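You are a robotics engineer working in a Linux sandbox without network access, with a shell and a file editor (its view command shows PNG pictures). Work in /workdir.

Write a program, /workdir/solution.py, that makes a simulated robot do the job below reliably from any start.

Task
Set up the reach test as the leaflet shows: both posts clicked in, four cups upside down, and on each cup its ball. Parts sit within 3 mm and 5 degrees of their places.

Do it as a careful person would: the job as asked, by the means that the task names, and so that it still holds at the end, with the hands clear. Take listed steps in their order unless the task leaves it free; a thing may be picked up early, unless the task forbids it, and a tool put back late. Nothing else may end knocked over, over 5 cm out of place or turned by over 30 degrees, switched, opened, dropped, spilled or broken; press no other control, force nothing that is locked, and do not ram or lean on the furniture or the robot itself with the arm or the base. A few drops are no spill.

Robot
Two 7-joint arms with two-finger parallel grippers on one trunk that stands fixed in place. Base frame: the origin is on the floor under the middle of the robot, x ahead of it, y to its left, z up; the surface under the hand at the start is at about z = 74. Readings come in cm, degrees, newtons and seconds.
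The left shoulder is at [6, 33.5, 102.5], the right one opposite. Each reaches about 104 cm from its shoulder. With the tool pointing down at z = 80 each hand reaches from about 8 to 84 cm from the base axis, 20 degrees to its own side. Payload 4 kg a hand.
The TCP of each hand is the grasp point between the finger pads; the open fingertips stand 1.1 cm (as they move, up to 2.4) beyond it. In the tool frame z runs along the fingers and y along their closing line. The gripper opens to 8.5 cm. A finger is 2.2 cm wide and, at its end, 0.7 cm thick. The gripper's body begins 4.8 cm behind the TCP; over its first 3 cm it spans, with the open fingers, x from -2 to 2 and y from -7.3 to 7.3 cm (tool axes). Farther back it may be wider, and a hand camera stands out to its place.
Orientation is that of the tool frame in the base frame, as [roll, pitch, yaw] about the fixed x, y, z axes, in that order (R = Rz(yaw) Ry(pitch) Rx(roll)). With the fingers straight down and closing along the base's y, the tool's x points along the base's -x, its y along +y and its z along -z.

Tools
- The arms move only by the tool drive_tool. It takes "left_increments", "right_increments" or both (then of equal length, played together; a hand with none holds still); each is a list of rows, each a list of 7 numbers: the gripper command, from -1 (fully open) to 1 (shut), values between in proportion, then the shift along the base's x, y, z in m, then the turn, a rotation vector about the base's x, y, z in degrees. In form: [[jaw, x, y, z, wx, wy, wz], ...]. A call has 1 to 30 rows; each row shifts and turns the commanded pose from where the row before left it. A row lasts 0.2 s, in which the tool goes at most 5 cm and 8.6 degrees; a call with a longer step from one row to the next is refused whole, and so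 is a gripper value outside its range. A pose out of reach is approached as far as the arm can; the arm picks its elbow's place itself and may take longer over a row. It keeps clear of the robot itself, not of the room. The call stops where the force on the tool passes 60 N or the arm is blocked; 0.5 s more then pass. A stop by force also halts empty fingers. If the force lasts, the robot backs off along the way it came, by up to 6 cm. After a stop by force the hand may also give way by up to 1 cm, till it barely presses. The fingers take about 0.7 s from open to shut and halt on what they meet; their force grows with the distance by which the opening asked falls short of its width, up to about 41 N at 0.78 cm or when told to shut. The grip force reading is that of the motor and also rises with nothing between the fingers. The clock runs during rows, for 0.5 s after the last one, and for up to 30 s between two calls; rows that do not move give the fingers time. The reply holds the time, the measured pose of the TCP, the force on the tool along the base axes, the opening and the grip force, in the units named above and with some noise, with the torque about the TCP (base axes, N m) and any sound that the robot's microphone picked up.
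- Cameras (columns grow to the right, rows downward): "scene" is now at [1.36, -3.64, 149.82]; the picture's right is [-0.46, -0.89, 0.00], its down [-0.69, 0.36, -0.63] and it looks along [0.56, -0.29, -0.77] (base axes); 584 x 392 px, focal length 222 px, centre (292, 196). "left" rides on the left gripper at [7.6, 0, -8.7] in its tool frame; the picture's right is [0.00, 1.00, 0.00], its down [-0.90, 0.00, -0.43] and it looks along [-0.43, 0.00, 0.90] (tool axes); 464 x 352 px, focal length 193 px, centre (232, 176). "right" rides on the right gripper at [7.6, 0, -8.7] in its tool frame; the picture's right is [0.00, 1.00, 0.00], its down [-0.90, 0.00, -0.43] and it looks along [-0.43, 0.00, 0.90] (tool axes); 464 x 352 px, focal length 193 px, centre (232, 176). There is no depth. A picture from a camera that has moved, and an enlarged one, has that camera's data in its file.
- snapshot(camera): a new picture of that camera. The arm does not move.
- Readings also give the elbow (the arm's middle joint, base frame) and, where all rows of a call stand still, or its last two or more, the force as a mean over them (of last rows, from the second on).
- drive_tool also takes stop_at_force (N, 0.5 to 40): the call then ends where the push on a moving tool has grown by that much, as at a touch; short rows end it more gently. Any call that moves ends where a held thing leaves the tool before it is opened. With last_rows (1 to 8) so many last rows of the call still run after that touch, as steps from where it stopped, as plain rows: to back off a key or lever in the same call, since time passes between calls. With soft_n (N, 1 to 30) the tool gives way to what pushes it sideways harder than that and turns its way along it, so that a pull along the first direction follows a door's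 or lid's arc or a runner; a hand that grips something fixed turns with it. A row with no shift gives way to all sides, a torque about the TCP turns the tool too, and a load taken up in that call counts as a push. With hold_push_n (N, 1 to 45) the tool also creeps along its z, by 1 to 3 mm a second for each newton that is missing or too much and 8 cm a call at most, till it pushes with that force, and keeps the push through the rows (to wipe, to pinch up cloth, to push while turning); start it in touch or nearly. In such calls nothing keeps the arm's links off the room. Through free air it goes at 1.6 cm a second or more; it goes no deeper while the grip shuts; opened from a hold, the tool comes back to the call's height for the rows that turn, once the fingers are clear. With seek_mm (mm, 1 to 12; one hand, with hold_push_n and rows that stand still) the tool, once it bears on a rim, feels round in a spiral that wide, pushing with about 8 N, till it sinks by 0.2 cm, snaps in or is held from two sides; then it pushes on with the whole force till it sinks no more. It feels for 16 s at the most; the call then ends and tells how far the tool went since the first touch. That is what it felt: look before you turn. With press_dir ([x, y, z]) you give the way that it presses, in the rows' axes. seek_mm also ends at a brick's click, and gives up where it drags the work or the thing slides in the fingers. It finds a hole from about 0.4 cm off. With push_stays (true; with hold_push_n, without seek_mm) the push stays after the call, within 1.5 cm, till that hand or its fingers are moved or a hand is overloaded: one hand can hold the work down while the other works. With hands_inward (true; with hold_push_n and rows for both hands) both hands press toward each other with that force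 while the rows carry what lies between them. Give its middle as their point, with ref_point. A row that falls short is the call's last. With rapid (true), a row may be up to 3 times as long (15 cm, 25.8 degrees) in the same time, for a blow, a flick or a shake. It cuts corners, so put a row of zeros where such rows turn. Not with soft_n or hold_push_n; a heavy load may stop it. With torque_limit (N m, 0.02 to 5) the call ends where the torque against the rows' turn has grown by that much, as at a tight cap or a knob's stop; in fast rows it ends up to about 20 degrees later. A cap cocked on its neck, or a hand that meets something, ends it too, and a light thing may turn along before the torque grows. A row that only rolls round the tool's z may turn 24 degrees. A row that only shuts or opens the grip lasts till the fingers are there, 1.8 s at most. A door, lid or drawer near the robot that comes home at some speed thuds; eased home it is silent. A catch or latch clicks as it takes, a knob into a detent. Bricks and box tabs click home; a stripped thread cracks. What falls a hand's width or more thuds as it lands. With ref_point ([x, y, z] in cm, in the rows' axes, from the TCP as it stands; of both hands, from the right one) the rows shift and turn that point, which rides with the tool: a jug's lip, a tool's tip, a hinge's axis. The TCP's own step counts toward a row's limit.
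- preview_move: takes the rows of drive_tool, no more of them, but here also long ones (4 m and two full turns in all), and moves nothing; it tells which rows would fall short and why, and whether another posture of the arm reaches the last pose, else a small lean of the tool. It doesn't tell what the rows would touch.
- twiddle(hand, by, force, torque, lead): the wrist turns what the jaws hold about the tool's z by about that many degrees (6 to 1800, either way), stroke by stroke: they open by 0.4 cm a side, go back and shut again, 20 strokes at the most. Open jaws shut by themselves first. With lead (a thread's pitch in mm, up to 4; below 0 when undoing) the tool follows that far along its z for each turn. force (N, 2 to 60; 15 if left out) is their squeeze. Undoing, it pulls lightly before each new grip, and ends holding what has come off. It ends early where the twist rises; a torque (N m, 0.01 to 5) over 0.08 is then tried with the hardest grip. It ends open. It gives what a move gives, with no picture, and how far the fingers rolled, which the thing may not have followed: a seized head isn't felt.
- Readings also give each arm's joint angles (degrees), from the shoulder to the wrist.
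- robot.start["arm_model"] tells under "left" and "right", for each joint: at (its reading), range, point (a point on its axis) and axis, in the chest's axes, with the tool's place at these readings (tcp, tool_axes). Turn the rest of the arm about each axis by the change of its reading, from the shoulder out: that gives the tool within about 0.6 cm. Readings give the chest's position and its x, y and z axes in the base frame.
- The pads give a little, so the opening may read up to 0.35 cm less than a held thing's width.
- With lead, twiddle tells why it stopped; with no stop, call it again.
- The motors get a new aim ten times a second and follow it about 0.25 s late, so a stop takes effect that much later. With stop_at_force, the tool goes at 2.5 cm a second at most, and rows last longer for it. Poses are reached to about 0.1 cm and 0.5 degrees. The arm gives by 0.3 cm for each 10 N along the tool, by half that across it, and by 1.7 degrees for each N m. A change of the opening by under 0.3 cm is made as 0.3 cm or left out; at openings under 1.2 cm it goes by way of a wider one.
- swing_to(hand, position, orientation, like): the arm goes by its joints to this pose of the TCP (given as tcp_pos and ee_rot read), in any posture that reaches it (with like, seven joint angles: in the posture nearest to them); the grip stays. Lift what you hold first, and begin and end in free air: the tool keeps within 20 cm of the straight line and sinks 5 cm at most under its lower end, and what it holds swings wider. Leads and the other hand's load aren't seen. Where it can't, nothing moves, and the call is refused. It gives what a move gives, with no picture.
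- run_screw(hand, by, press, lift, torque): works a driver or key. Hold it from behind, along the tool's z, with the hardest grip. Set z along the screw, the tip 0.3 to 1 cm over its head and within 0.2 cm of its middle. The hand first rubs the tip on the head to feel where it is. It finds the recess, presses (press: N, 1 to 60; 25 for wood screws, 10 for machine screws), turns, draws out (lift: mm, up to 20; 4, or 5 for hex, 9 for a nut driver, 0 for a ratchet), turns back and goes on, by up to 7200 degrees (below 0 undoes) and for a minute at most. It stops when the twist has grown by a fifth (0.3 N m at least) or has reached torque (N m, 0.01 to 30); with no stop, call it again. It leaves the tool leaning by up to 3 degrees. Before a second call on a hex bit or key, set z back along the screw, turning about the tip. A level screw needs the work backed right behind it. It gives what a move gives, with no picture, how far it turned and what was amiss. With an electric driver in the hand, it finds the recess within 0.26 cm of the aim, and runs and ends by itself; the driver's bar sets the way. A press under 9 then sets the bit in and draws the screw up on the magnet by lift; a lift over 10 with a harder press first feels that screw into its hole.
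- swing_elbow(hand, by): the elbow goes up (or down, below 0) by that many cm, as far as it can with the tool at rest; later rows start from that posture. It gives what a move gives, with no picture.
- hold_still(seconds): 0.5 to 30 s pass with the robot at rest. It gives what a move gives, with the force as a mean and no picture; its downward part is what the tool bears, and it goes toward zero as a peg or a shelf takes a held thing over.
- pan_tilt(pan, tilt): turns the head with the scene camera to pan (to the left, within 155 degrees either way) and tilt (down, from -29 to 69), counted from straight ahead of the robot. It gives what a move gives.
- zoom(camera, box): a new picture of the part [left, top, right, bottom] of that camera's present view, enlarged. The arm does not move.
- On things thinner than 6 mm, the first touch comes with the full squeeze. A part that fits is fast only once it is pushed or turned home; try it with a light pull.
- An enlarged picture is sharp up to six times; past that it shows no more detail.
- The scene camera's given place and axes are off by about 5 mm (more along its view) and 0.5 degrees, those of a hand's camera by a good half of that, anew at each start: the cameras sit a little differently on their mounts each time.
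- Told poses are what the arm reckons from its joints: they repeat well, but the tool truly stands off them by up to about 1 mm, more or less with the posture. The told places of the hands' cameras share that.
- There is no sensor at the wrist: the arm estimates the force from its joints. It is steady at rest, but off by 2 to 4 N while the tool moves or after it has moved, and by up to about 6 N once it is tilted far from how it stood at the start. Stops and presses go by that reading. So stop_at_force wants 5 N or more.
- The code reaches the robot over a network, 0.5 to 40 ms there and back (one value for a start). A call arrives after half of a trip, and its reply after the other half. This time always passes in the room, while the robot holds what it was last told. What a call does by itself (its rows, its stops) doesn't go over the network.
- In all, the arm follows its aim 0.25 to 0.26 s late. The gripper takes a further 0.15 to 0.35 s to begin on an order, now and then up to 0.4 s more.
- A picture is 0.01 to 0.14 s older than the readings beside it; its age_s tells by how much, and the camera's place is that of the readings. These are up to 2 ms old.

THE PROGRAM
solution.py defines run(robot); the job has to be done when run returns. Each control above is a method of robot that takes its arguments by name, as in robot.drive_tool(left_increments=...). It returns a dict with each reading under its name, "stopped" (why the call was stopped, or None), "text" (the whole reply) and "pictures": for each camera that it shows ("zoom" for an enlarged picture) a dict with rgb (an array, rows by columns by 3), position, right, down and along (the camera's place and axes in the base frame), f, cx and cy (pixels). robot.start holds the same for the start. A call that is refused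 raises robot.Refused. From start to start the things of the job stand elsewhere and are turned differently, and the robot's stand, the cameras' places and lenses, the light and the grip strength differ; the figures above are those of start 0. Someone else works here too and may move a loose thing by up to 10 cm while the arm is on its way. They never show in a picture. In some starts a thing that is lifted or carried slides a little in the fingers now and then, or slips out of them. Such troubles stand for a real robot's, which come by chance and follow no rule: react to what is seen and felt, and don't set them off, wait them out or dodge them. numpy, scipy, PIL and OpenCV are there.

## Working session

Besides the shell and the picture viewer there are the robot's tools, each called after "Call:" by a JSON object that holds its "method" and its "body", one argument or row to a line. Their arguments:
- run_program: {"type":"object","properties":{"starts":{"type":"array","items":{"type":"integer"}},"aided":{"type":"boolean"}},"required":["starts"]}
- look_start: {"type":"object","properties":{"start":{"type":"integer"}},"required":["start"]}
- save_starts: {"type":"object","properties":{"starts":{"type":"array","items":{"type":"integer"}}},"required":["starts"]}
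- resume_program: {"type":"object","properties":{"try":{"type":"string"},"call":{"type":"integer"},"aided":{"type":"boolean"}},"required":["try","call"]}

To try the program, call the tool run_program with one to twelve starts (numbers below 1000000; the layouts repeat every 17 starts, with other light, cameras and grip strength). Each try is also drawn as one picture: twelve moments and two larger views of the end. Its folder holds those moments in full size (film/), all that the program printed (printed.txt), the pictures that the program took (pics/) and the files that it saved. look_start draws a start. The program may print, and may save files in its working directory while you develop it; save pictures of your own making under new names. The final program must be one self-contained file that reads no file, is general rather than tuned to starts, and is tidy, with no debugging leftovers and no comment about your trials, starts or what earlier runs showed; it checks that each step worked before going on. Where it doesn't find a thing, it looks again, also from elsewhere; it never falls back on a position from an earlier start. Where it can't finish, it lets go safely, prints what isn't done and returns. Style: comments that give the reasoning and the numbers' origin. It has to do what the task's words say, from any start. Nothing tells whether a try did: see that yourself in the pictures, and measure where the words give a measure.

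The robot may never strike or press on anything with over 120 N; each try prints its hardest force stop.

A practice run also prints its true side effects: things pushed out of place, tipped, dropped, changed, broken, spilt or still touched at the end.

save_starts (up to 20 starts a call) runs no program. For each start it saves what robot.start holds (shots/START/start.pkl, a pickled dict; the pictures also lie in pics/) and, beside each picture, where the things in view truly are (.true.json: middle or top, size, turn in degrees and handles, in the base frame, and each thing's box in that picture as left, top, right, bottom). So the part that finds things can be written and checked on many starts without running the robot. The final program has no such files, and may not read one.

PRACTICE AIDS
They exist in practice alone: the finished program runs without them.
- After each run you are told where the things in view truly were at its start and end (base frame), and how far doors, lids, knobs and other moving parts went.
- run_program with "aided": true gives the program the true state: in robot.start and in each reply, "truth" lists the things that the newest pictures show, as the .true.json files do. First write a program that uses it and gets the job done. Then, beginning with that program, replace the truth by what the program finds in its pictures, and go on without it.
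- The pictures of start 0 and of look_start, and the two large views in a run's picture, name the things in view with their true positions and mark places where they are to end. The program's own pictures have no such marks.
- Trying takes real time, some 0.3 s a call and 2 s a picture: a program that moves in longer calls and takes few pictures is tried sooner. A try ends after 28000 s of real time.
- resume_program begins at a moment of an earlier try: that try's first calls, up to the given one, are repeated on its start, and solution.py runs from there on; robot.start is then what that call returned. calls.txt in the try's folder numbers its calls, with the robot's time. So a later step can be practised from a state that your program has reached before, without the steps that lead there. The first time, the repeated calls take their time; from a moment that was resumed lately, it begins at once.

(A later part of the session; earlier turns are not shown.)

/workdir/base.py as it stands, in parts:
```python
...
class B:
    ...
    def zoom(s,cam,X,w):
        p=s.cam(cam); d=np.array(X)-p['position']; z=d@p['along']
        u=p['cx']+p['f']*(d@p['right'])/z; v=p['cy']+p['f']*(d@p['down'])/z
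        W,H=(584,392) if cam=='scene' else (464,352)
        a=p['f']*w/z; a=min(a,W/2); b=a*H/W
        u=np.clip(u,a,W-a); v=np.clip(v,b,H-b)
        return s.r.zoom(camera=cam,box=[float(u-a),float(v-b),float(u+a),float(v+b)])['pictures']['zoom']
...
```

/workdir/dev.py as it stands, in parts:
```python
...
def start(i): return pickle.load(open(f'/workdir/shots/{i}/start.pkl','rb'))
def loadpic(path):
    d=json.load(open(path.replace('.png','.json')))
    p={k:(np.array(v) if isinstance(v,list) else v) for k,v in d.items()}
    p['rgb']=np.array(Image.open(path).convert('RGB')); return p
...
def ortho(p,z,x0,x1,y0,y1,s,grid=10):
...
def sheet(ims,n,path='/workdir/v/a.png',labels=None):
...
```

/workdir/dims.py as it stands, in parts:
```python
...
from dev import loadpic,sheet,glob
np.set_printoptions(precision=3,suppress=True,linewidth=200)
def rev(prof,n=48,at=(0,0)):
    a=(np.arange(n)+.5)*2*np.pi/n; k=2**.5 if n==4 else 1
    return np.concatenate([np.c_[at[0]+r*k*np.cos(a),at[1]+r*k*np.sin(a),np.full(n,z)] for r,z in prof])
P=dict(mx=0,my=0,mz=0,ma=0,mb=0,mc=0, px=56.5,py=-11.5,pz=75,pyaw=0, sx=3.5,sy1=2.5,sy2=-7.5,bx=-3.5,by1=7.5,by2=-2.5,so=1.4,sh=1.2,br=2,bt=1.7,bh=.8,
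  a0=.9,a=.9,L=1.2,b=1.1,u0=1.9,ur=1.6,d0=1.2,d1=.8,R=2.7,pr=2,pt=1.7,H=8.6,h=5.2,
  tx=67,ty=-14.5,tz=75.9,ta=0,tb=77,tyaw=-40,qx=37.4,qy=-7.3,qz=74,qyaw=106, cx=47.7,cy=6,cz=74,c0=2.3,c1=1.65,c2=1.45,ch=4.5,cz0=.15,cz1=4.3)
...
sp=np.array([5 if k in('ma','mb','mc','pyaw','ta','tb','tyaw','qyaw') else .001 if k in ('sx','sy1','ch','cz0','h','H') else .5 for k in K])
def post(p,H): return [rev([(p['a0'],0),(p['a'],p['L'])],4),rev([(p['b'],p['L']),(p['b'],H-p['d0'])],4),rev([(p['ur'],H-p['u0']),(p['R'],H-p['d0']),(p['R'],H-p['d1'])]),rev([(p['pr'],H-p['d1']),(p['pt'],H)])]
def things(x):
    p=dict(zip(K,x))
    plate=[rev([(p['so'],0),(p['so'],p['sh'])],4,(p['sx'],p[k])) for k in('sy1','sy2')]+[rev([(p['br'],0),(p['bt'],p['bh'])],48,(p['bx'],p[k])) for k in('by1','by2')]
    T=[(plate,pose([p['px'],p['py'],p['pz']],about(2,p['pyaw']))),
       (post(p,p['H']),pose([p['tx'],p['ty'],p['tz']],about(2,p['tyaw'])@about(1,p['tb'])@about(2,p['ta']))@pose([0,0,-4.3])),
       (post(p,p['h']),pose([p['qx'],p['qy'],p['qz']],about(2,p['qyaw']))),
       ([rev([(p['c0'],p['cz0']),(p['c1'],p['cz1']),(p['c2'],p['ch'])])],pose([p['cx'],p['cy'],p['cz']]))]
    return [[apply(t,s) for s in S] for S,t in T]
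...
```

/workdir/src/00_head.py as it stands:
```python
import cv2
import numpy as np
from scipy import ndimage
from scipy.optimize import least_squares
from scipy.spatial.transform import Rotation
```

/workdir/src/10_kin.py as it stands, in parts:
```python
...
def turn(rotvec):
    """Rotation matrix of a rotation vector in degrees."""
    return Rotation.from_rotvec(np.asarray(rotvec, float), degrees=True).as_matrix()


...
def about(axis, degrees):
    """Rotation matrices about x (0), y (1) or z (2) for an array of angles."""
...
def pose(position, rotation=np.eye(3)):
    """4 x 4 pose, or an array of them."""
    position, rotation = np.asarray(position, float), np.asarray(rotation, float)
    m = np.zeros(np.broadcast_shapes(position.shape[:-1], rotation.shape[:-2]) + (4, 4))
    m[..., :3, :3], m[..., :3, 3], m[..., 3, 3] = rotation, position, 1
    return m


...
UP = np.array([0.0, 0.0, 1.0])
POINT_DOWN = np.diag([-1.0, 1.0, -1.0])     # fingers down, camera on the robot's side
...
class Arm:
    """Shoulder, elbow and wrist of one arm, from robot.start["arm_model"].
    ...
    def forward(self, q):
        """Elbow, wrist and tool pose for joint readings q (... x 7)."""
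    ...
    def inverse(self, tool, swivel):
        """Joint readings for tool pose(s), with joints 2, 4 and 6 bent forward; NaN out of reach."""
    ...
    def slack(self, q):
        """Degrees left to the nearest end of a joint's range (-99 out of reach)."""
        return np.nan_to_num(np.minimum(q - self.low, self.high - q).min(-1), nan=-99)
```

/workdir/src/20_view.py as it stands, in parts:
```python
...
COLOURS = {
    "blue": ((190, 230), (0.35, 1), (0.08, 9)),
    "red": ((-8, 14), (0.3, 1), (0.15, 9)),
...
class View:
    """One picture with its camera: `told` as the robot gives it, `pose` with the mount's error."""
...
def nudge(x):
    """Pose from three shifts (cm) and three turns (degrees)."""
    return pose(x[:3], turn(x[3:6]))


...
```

View /workdir/v/a.png

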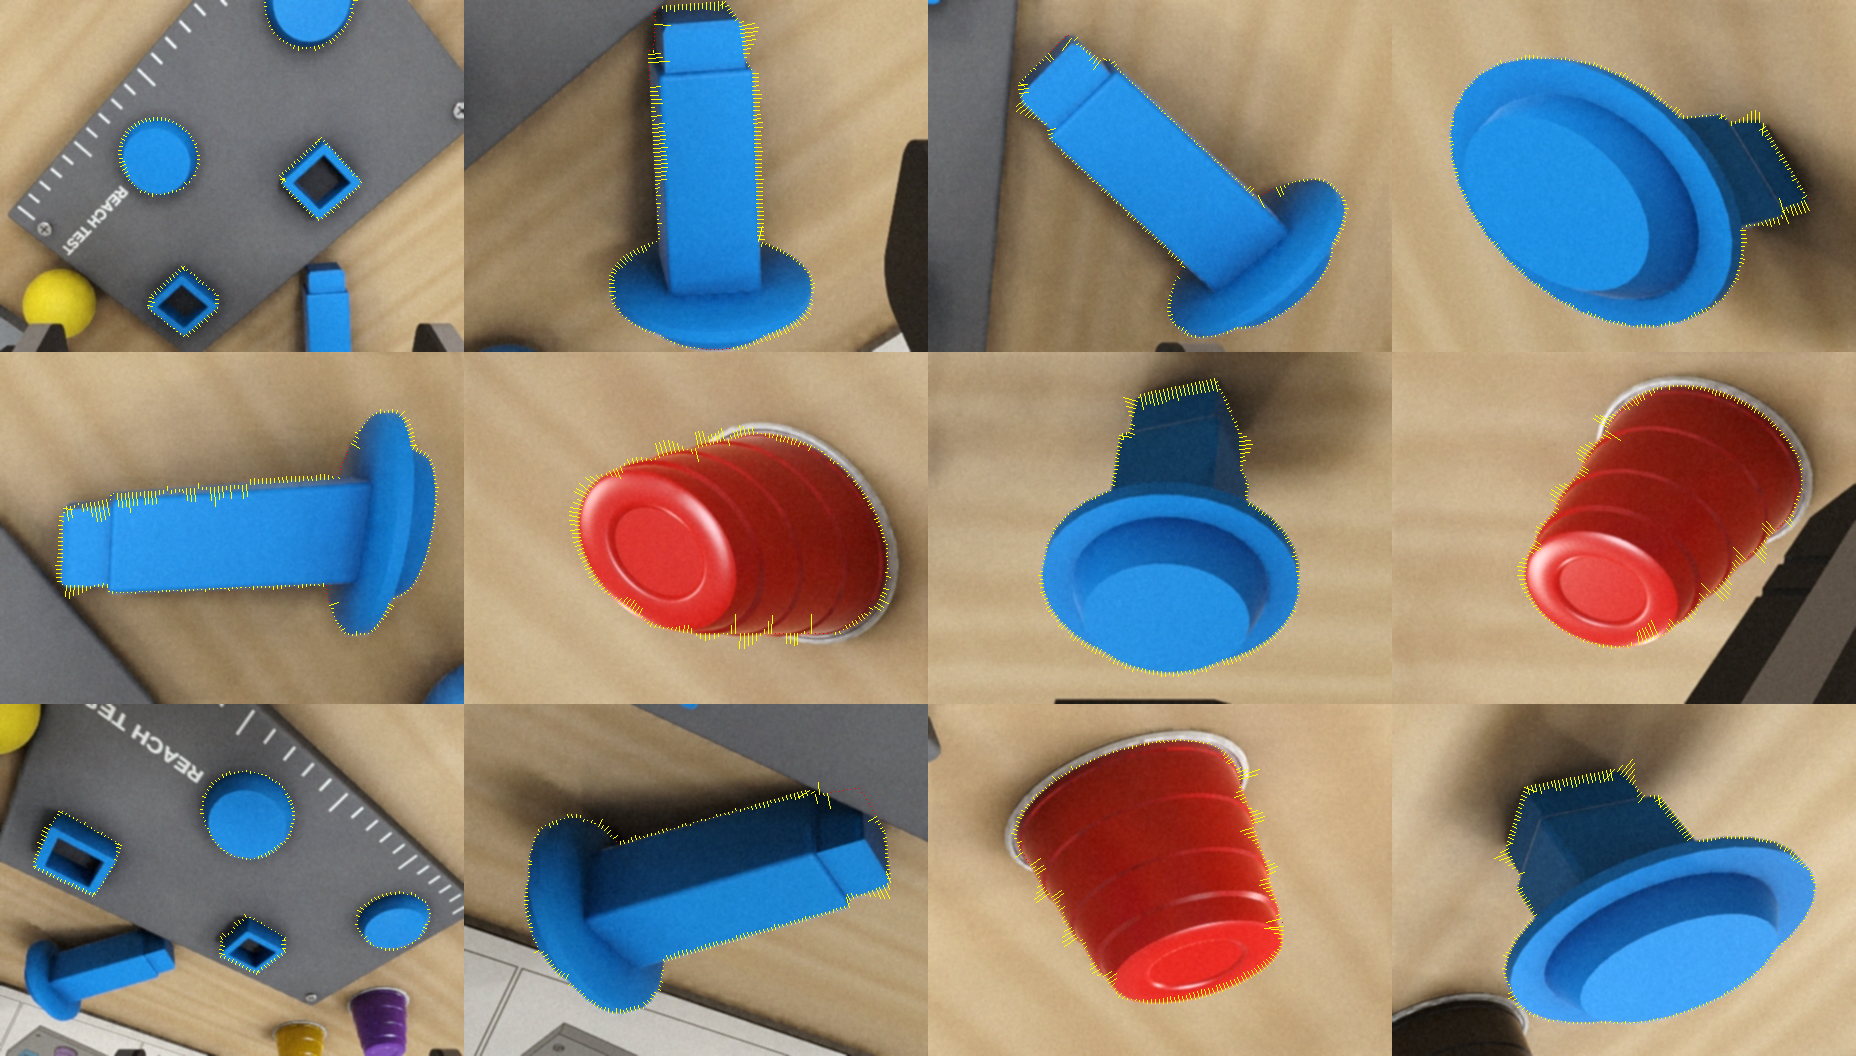

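```bash
cd /workdir; python3 -c "
from dev import *
def c(f,x,y,w=130,k=3.5):
    im=loadpic(f)['rgb'][y:y+w,x:x+int(w*1.3)]; im=(255*(im/im.max())**.6).astype(np.uint8)
    return cv2.resize(im,(int(455*1.3),455),interpolation=cv2.INTER_CUBIC)
a='runs/005_start0/pics/'
sheet([c(a+'034_zoom.png',130,35),c(a+'040_zoom.png',90,65),c(a+'041_zoom.png',40,85,170),c('runs/008_start0/pics/017_zoom.png',40,135),c(a+'033_zoom.png',120,205,140),c(a+'034_zoom.png',70,195,130)],3)
"
```

```text
(no output)
```

View /workdir/v/a.png

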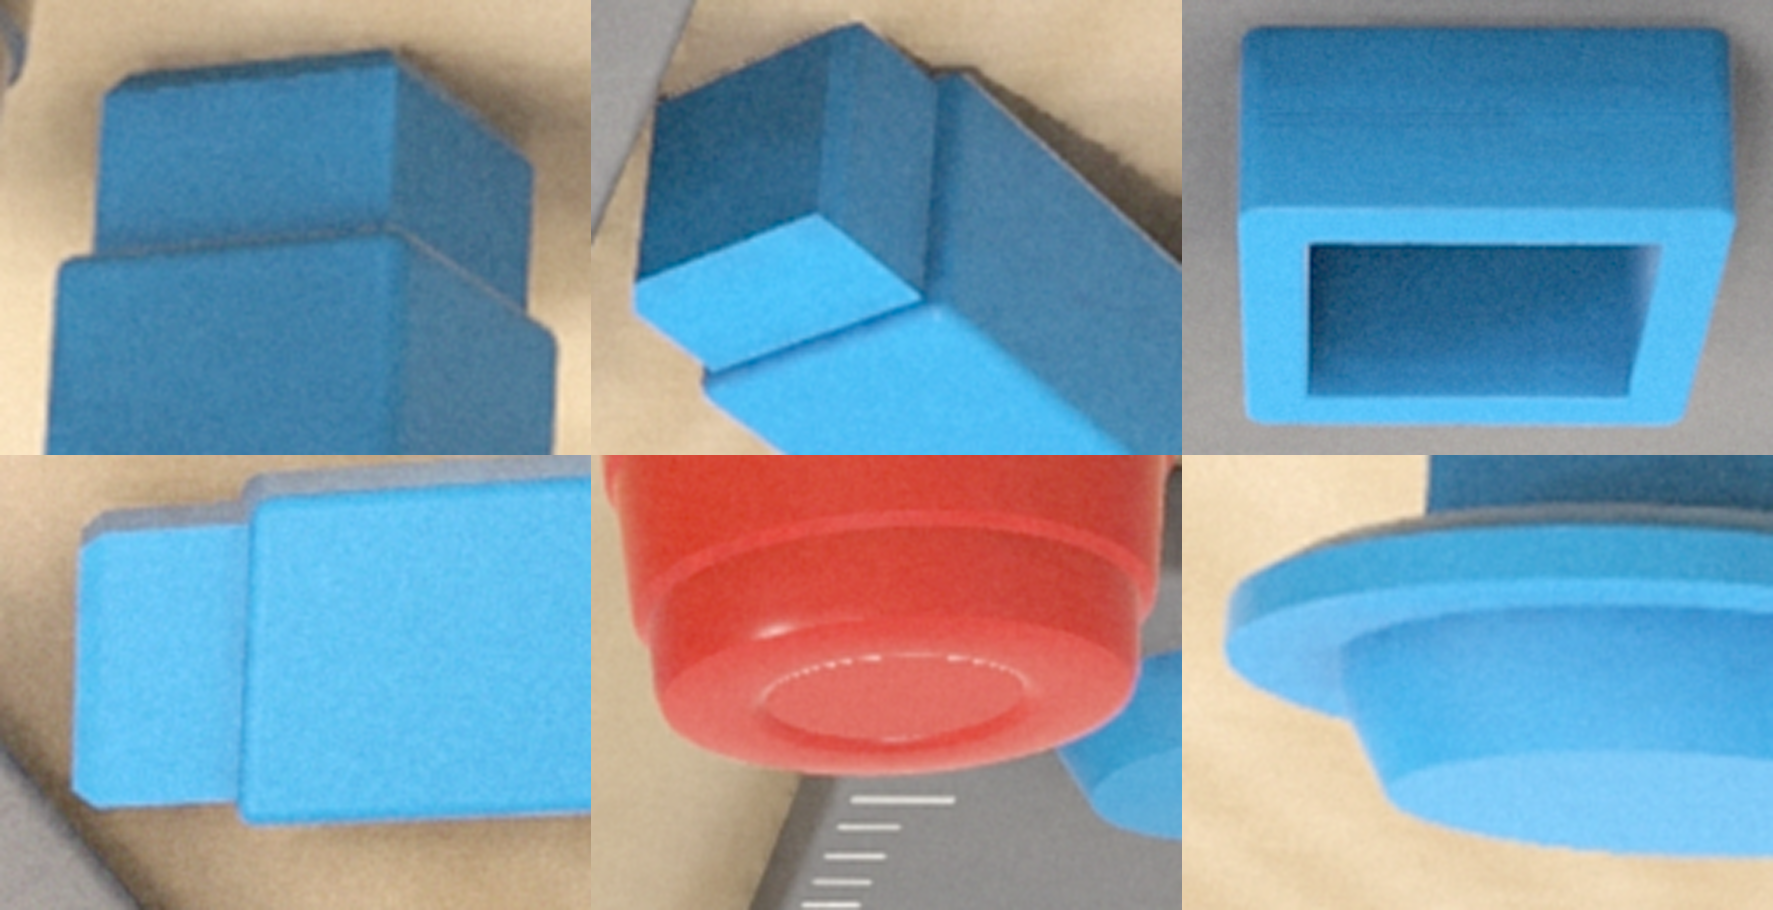

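```bash
cd /workdir; python3 - <<'E'
s=open('dims.py').read()
s=s.replace("P=dict(","""def sq(prof,c=.06,at=(0,0)):
    return np.array([[at[0]+i*(r-c*k),at[1]+j*(r-c*(1-k)),z] for r,z in prof for i in(-1,1) for j in(-1,1) for k in(0,1)])
P=dict(""")
s=s.replace("rev([(p['a0'],0),(p['a'],p['L'])],4),rev([(p['b'],p['L']),(p['b'],H-p['d0'])],4)","sq([(p['a0'],0),(p['a'],.15),(p['a'],p['L'])],.001),sq([(p['b']-.06,p['L']),(p['b'],p['L']+.06),(p['b'],H-p['d0'])])")
s=s.replace("rev([(p['so'],0),(p['so'],p['sh'])],4,(p['sx'],p[k]))","sq([(p['so']-.06,0),(p['so'],.06),(p['so'],p['sh']-.06),(p['so']-.06,p['sh'])],.06,(p['sx'],p[k]))")
s=s.replace("sx=3.5,sy1=2.5,sy2=-7.5,bx=-3.5,by1=7.5,by2=-2.5","sx=3.3,sy1=2.6,sy2=-7.8,bx=-3.3,by1=7.8,by2=-2.6").replace("px=56.5,py=-11.5,pz=75","px=56.1,py=-11.1,pz=75.2").replace("mz=0","mz=-.7").replace("a=.9,","a=1,").replace("b=1.1,u0=1.9,ur=1.6,d0=1.2","b=1.2,u0=1.4,ur=2.2,d0=1.1").replace("bt=1.7,bh=.8","bt=1.7,bh=.8").replace("pr=2,","pr=2.1,").replace("br=2,","br=2.1,")
s=s.replace("np.set_print","COLOURS['blue']=((190,235),(.26,1),(.08,9))\nnp.set_print")
open('dims.py','w').write(s)
E
python3 dims.py; python3 -c "
exec(open('src/00_head.py').read()+open('src/10_kin.py').read()+open('src/20_view.py').read())
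from dev import *
v=View(loadpic('runs/008_start0/pics/021_zoom.png'),1.,nudge(np.array([-.177,.024,-.748,0,-.233,.131])))
p=loadpic('runs/008_start0/pics/021_zoom.png'); p.update(position=v.pose[:3,3],right=v.pose[:3,0],down=v.pose[:3,1],along=v.pose[:3,2])
a=ortho(p,75.2,47,66,-24,2,30,grid=1)
b=ortho(p,76.4,57,62,-11,-6,114,grid=.5)
sheet([a,b],2)
"
```

```text
0.35007572174072266
mx=-0.174 my=0.024 mz=-0.733 ma=-0.003 mb=-0.244 mc=0.136 px=56.071 py=-11.088 pz=75.159 pyaw=-0.031 sx=3.300 sy1=2.600 sy2=-7.777 bx=-3.292 by1=7.808 by2=-2.584 so=1.442 sh=1.268 br=2.052 bt=1.788 bh=0.702 a0=0.842 a=0.996 L=1.268 b=1.181 u0=1.310 ur=2.360 d0=1.102 d1=0.808 R=2.687 pr=2.105 pt=1.687 H=8.601 h=5.199 tx=67.008 ty=-14.601 tz=75.826 ta=-0.294 tb=76.910 tyaw=-40.304 qx=37.437 qy=-7.399 qz=73.994 qyaw=105.539 cx=47.647 cy=5.930 cz=73.898 c0=2.250 c1=1.617 c2=1.489 ch=4.499 cz0=0.151 cz1=4.281
```

View /workdir/v/a.png

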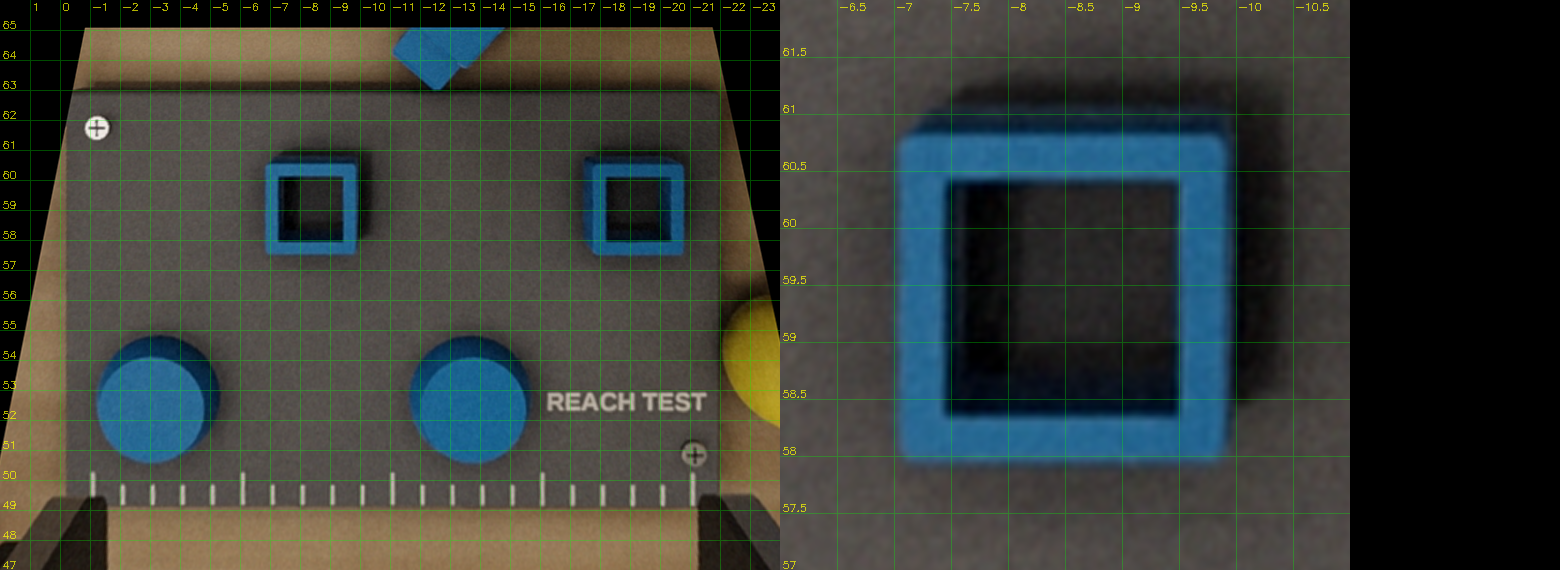

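```bash
cd /workdir; sed -i 's/"blue": ((190, 230), (0.35, 1), (0.08, 9))/"blue": ((190, 235), (0.27, 1), (0.08, 9))/' src/20_view.py
cat > src/15_shapes.py <<'E'


# ---------------------------------------------------------------- the kit (cm, measured in pictures)

def lathe(profile, at=(0, 0), sides=48):
    """Corners of a convex solid of revolution from (radius, z) pairs."""
    a = np.arange(sides) * 2 * np.pi / sides
    return np.concatenate([np.c_[at[0] + r * np.cos(a), at[1] + r * np.sin(a), np.full(sides, z)]
                           for r, z in profile])


def square(profile, at=(0, 0), bevel=0.06):
    """Corners of a square bar with bevelled edges from (half width, z) pairs."""
    return np.array([[at[0] + i * (r - bevel * k), at[1] + j * (r - bevel * (1 - k)), z]
                     for r, z in profile for i in (-1, 1) for j in (-1, 1) for k in (0, 1)])


class Shape:
    """A part as it stands when placed, z up. Its origin is the point on its axis where it is
    gripped, `foot` above its lower end; the arguments count z from that end.

    solids: convex pieces of what shows in the part's colour; bulk: (radius, from, to) cylinders
    that enclose it; rests: the tilts in which it can rest on the table; seat: where the next part
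    stands on it.
    """

    def __init__(self, kind, foot, solids, bulk, rests, seat=0.0):
        self.kind, self.foot, self.rests, self.seat = kind, foot, rests, seat - foot
        self.solids = [solid - foot * UP for solid in solids]
        self.bulk = np.array(bulk, float) - [0, foot, foot]
        self.hull = np.concatenate(self.solids)
        if kind == "cup":
            self.hull = np.r_[self.hull, lathe([(2.5, -foot)])]     # its white lip

    def resting(self, xy, level, heading=0.0, tilt=0.0, roll=0.0):
        r = about(2, heading) @ about(1, tilt) @ about(2, roll)
        return pose([xy[0], xy[1], level - (self.hull @ r[2]).min()], r)

    def distance(self, place, points):
        local = (points - place[:3, 3]) @ place[:3, :3]
        if self.kind == "ball":
            return np.linalg.norm(local, axis=-1) - self.foot
        radius, z = np.hypot(local[..., 0], local[..., 1]), local[..., 2]
        return np.min([box_distance(radius - r, np.maximum(low - z, z - high))
                       for r, low, high in self.bulk], 0)

    def spheres(self):
        """(x, y, z, radius) rows that cover the part."""
        if self.kind == "ball":
            return np.array([[0, 0, 0, self.foot]])
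        rings = lathe([(r - 0.3, z) for r, low, high in self.bulk for z in (low + 0.2, high - 0.2)], sides=8)
        return np.c_[rings, np.full(len(rings), 0.5)]


def box_distance(*beyond):
    """Signed distance to a box, from how far points lie beyond its faces along each axis."""
    beyond = np.array(beyond)
    return np.linalg.norm(np.maximum(beyond, 0), axis=0) + np.minimum(beyond.max(0), 0)


def post_shape(h):
    """A 2 cm peg, a 2.4 cm shank, a 5.4 cm disc and a cone that centres the cup. Lying, it rests on
    the disc's rim and the peg's end."""
    return Shape("post", h - 0.95,
                 [square([(0.86, 0), (1.0, 0.15), (1.0, 1.25)], bevel=0.0),
                  square([(1.13, 1.25), (1.19, 1.31), (1.19, h - 1.1)]),
                  lathe([(2.36, h - 1.31), (2.69, h - 1.1), (2.69, h - 0.8)]),
                  lathe([(2.1, h - 0.8), (1.69, h)])],
                 [(1.6, 0, h - 1.4), (2.7, h - 1.4, h - 0.8), (2.1, h - 0.8, h)],
                 (0, 90 - np.degrees(np.arctan(1.7 / (h - 1.25))), 180), seat=h - 0.8)


SHORT_POST, TALL_POST = post_shape(5.2), post_shape(8.6)
# The ball sinks about 0.1 cm into the dimple in the 4.5 cm cup's bottom.
CUP = Shape("cup", 2.3, [lathe([(2.25, 0.15), (1.63, 4.28), (1.49, 4.5)])],
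            [(2.5, 0, 0.3), (2.25, 0.3, 1.5), (2.05, 1.5, 3), (1.85, 3, 4.5)], (0, 102, 180), seat=4.4)
BALL = Shape("ball", 2.0, [lathe([(2 * np.sin(a), 2 - 2 * np.cos(a))
                                  for a in np.linspace(0, np.pi, 21)], sides=40)], [(2, 0, 4)], (0,))

# The plate's frame: origin in the middle of its top, x away from the ruler, y to the left.
PLATE_HALF, PLATE_THICK, SOCKET_DEPTH = (7.0, 11.0), 1.2, 1.22
SOCKETS, BOSSES = [(3.3, 2.6), (3.3, -7.8)], [(-3.3, 7.8), (-3.3, -2.6)]
PLATE_SLAB = np.array([[i * PLATE_HALF[0], j * PLATE_HALF[1], z]
                       for i in (-1, 1) for j in (-1, 1) for z in (0, -PLATE_THICK)])
PLATE_BLUE = ([square([(1.38, 0.0), (1.44, 0.06), (1.44, 1.17), (1.38, 1.23)], at) for at in SOCKETS]
              + [lathe([(2.05, -0.03), (1.79, 0.68)], at) for at in BOSSES])


class Part:
    def __init__(self, name, shape, colour, seat):
        self.name, self.shape, self.colour = name, shape, colour
        self.seat = seat        # a place on the plate, or the part that it stands on
        self.pose = None        # where it was last seen
        self.placed = False


def leaflet_steps():
    """The parts in the order of the leaflet's steps 2 to 6."""
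    tall = Part("tall post", TALL_POST, "blue", SOCKETS[1])
    short = Part("short post", SHORT_POST, "blue", SOCKETS[0])
    cups = {colour: Part(colour + " cup", CUP, colour, seat) for colour, seat in
            (("yellow", short), ("black", tall), ("red", BOSSES[0]), ("purple", BOSSES[1]))}
    balls = [Part(colour + " ball", BALL, colour, cups[cup]) for colour, cup in
             (("blue", "yellow"), ("pink", "black"), ("white", "red"), ("yellow", "purple"))]
    return [tall, short, *cups.values(), *balls]


# ---------------------------------------------------------------- the robot's bulk

FULL_OPEN = 8.53
CAMERA = pose([7.6, 0, -8.7], np.array([[0, 1, 0], [-0.903, 0, -0.43], [-0.43, 0, 0.903]]).T)


def fingertip(opening):
    """How far the tips stand beyond the TCP: they swing on 5.7 cm links, from 1.1 when open."""
    return np.sqrt(5.715 ** 2 - (opening / 2 - 0.5) ** 2) - 3.23


def hand_spheres(opening):
    """(x, y, z, radius) rows, tool frame, that cover the hand as the other hand's camera sees it."""
    y, tip = opening / 2, fingertip(opening)
    side = [(x, y + 0.35, tip - 0.33, 0.37) for x in (-0.8, -0.27, 0.27, 0.8)]                  # pad
    side += [(x, y + 0.6, tip - z, 0.65) for x in (-0.55, 0.55) for z in (1.1, 1.9, 2.7, 3.5)]
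    for t in np.linspace(0, 1, 5):                                                              # links
        side += [(x, y + 2.4 + t * (3.5 - y), tip - 5.2 - 4.5 * t, 1.0) for x in (-0.6, 0.6)]
        side += [(x, y + 0.8 + t * (0.5 - y), tip - 4.4 - t * (3.1 + tip), 0.9) for x in (-1.1, 0, 1.1)]
    side += [(0, 1.2, -6.8, 2.1), (0, 2.6, -8.6, 2.1),                                          # palm
             (-4.6, 0.8, -9.6, 2.0), (-4.6, 0.8, -11, 2.0), (5.9, 3, -15.2, 1.9)]               # boxes
    middle = [(8.1, 0, -9.9, 2.1), (5.2, 0, -11.4, 1.0), (5.9, 0, -15.2, 1.9)]                  # cameras
    middle += [(0, 0, z, 4.0) for z in (-12.5, -15.5, -19, -23, -27)]                           # wrist
    return np.r_[side, np.array(side) * [1, -1, 1, 1], middle]


def arm_spheres(arm, q):
    """Centres (... x n x 3) and radii of spheres that cover the links from the upper arm to the wrist."""
    elbow, wrist, _ = arm.forward(q)
    centres = ([arm.shoulder + t * (elbow - arm.shoulder) for t in (0.2, 0.4, 0.6, 0.8)]
               + [elbow + t * (wrist - elbow) for t in (0, 0.25, 0.5, 0.75, 1)])
    return np.stack(centres, -2), np.array([5.5, 5.5, 5.5, 6.5, 8.0, 6.5, 5.0, 5.0, 6.0])
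E
cat > body.py <<'E'
def tl(yaw,lean=0,tdir=0):
    a=np.radians(tdir)
    return turn(lean*np.array([np.sin(a),-np.cos(a),0]))@turn([0,0,yaw])@POINT_DOWN
def run(robot):
    b=B(robot)
    A={h:Arm(robot.start['arm_model'][h],np.array(robot.start['chest position'])) for h in('left','right')}
    def sw(h,p,R,s):
        q=A[h].inverse(pose(p,R),s)
        assert A[h].slack(q)>3,q
        b.st=robot.swing_to(hand=h,position=list(map(float,p)),orientation=Rotation.from_matrix(R).as_euler('xyz',degrees=True).tolist(),like=q.tolist())
    sw('left',[52,35,112],tl(60),0)
    sw('right',[52,-34,112],tl(-60),0)
    robot.pan_tilt(pan=-12,tilt=52)
    b.scene=robot.snapshot(camera='scene')['pictures']['scene']
    b.zoom('scene',[52,-13,74],50)
    b.zoom('scene',[88,-16,87],30)
    pickle.dump(b.st,open('st.pkl','wb'))
E
cat src/00_head.py src/10_kin.py base.py body.py > solution.py
```

```text
(no output)
```

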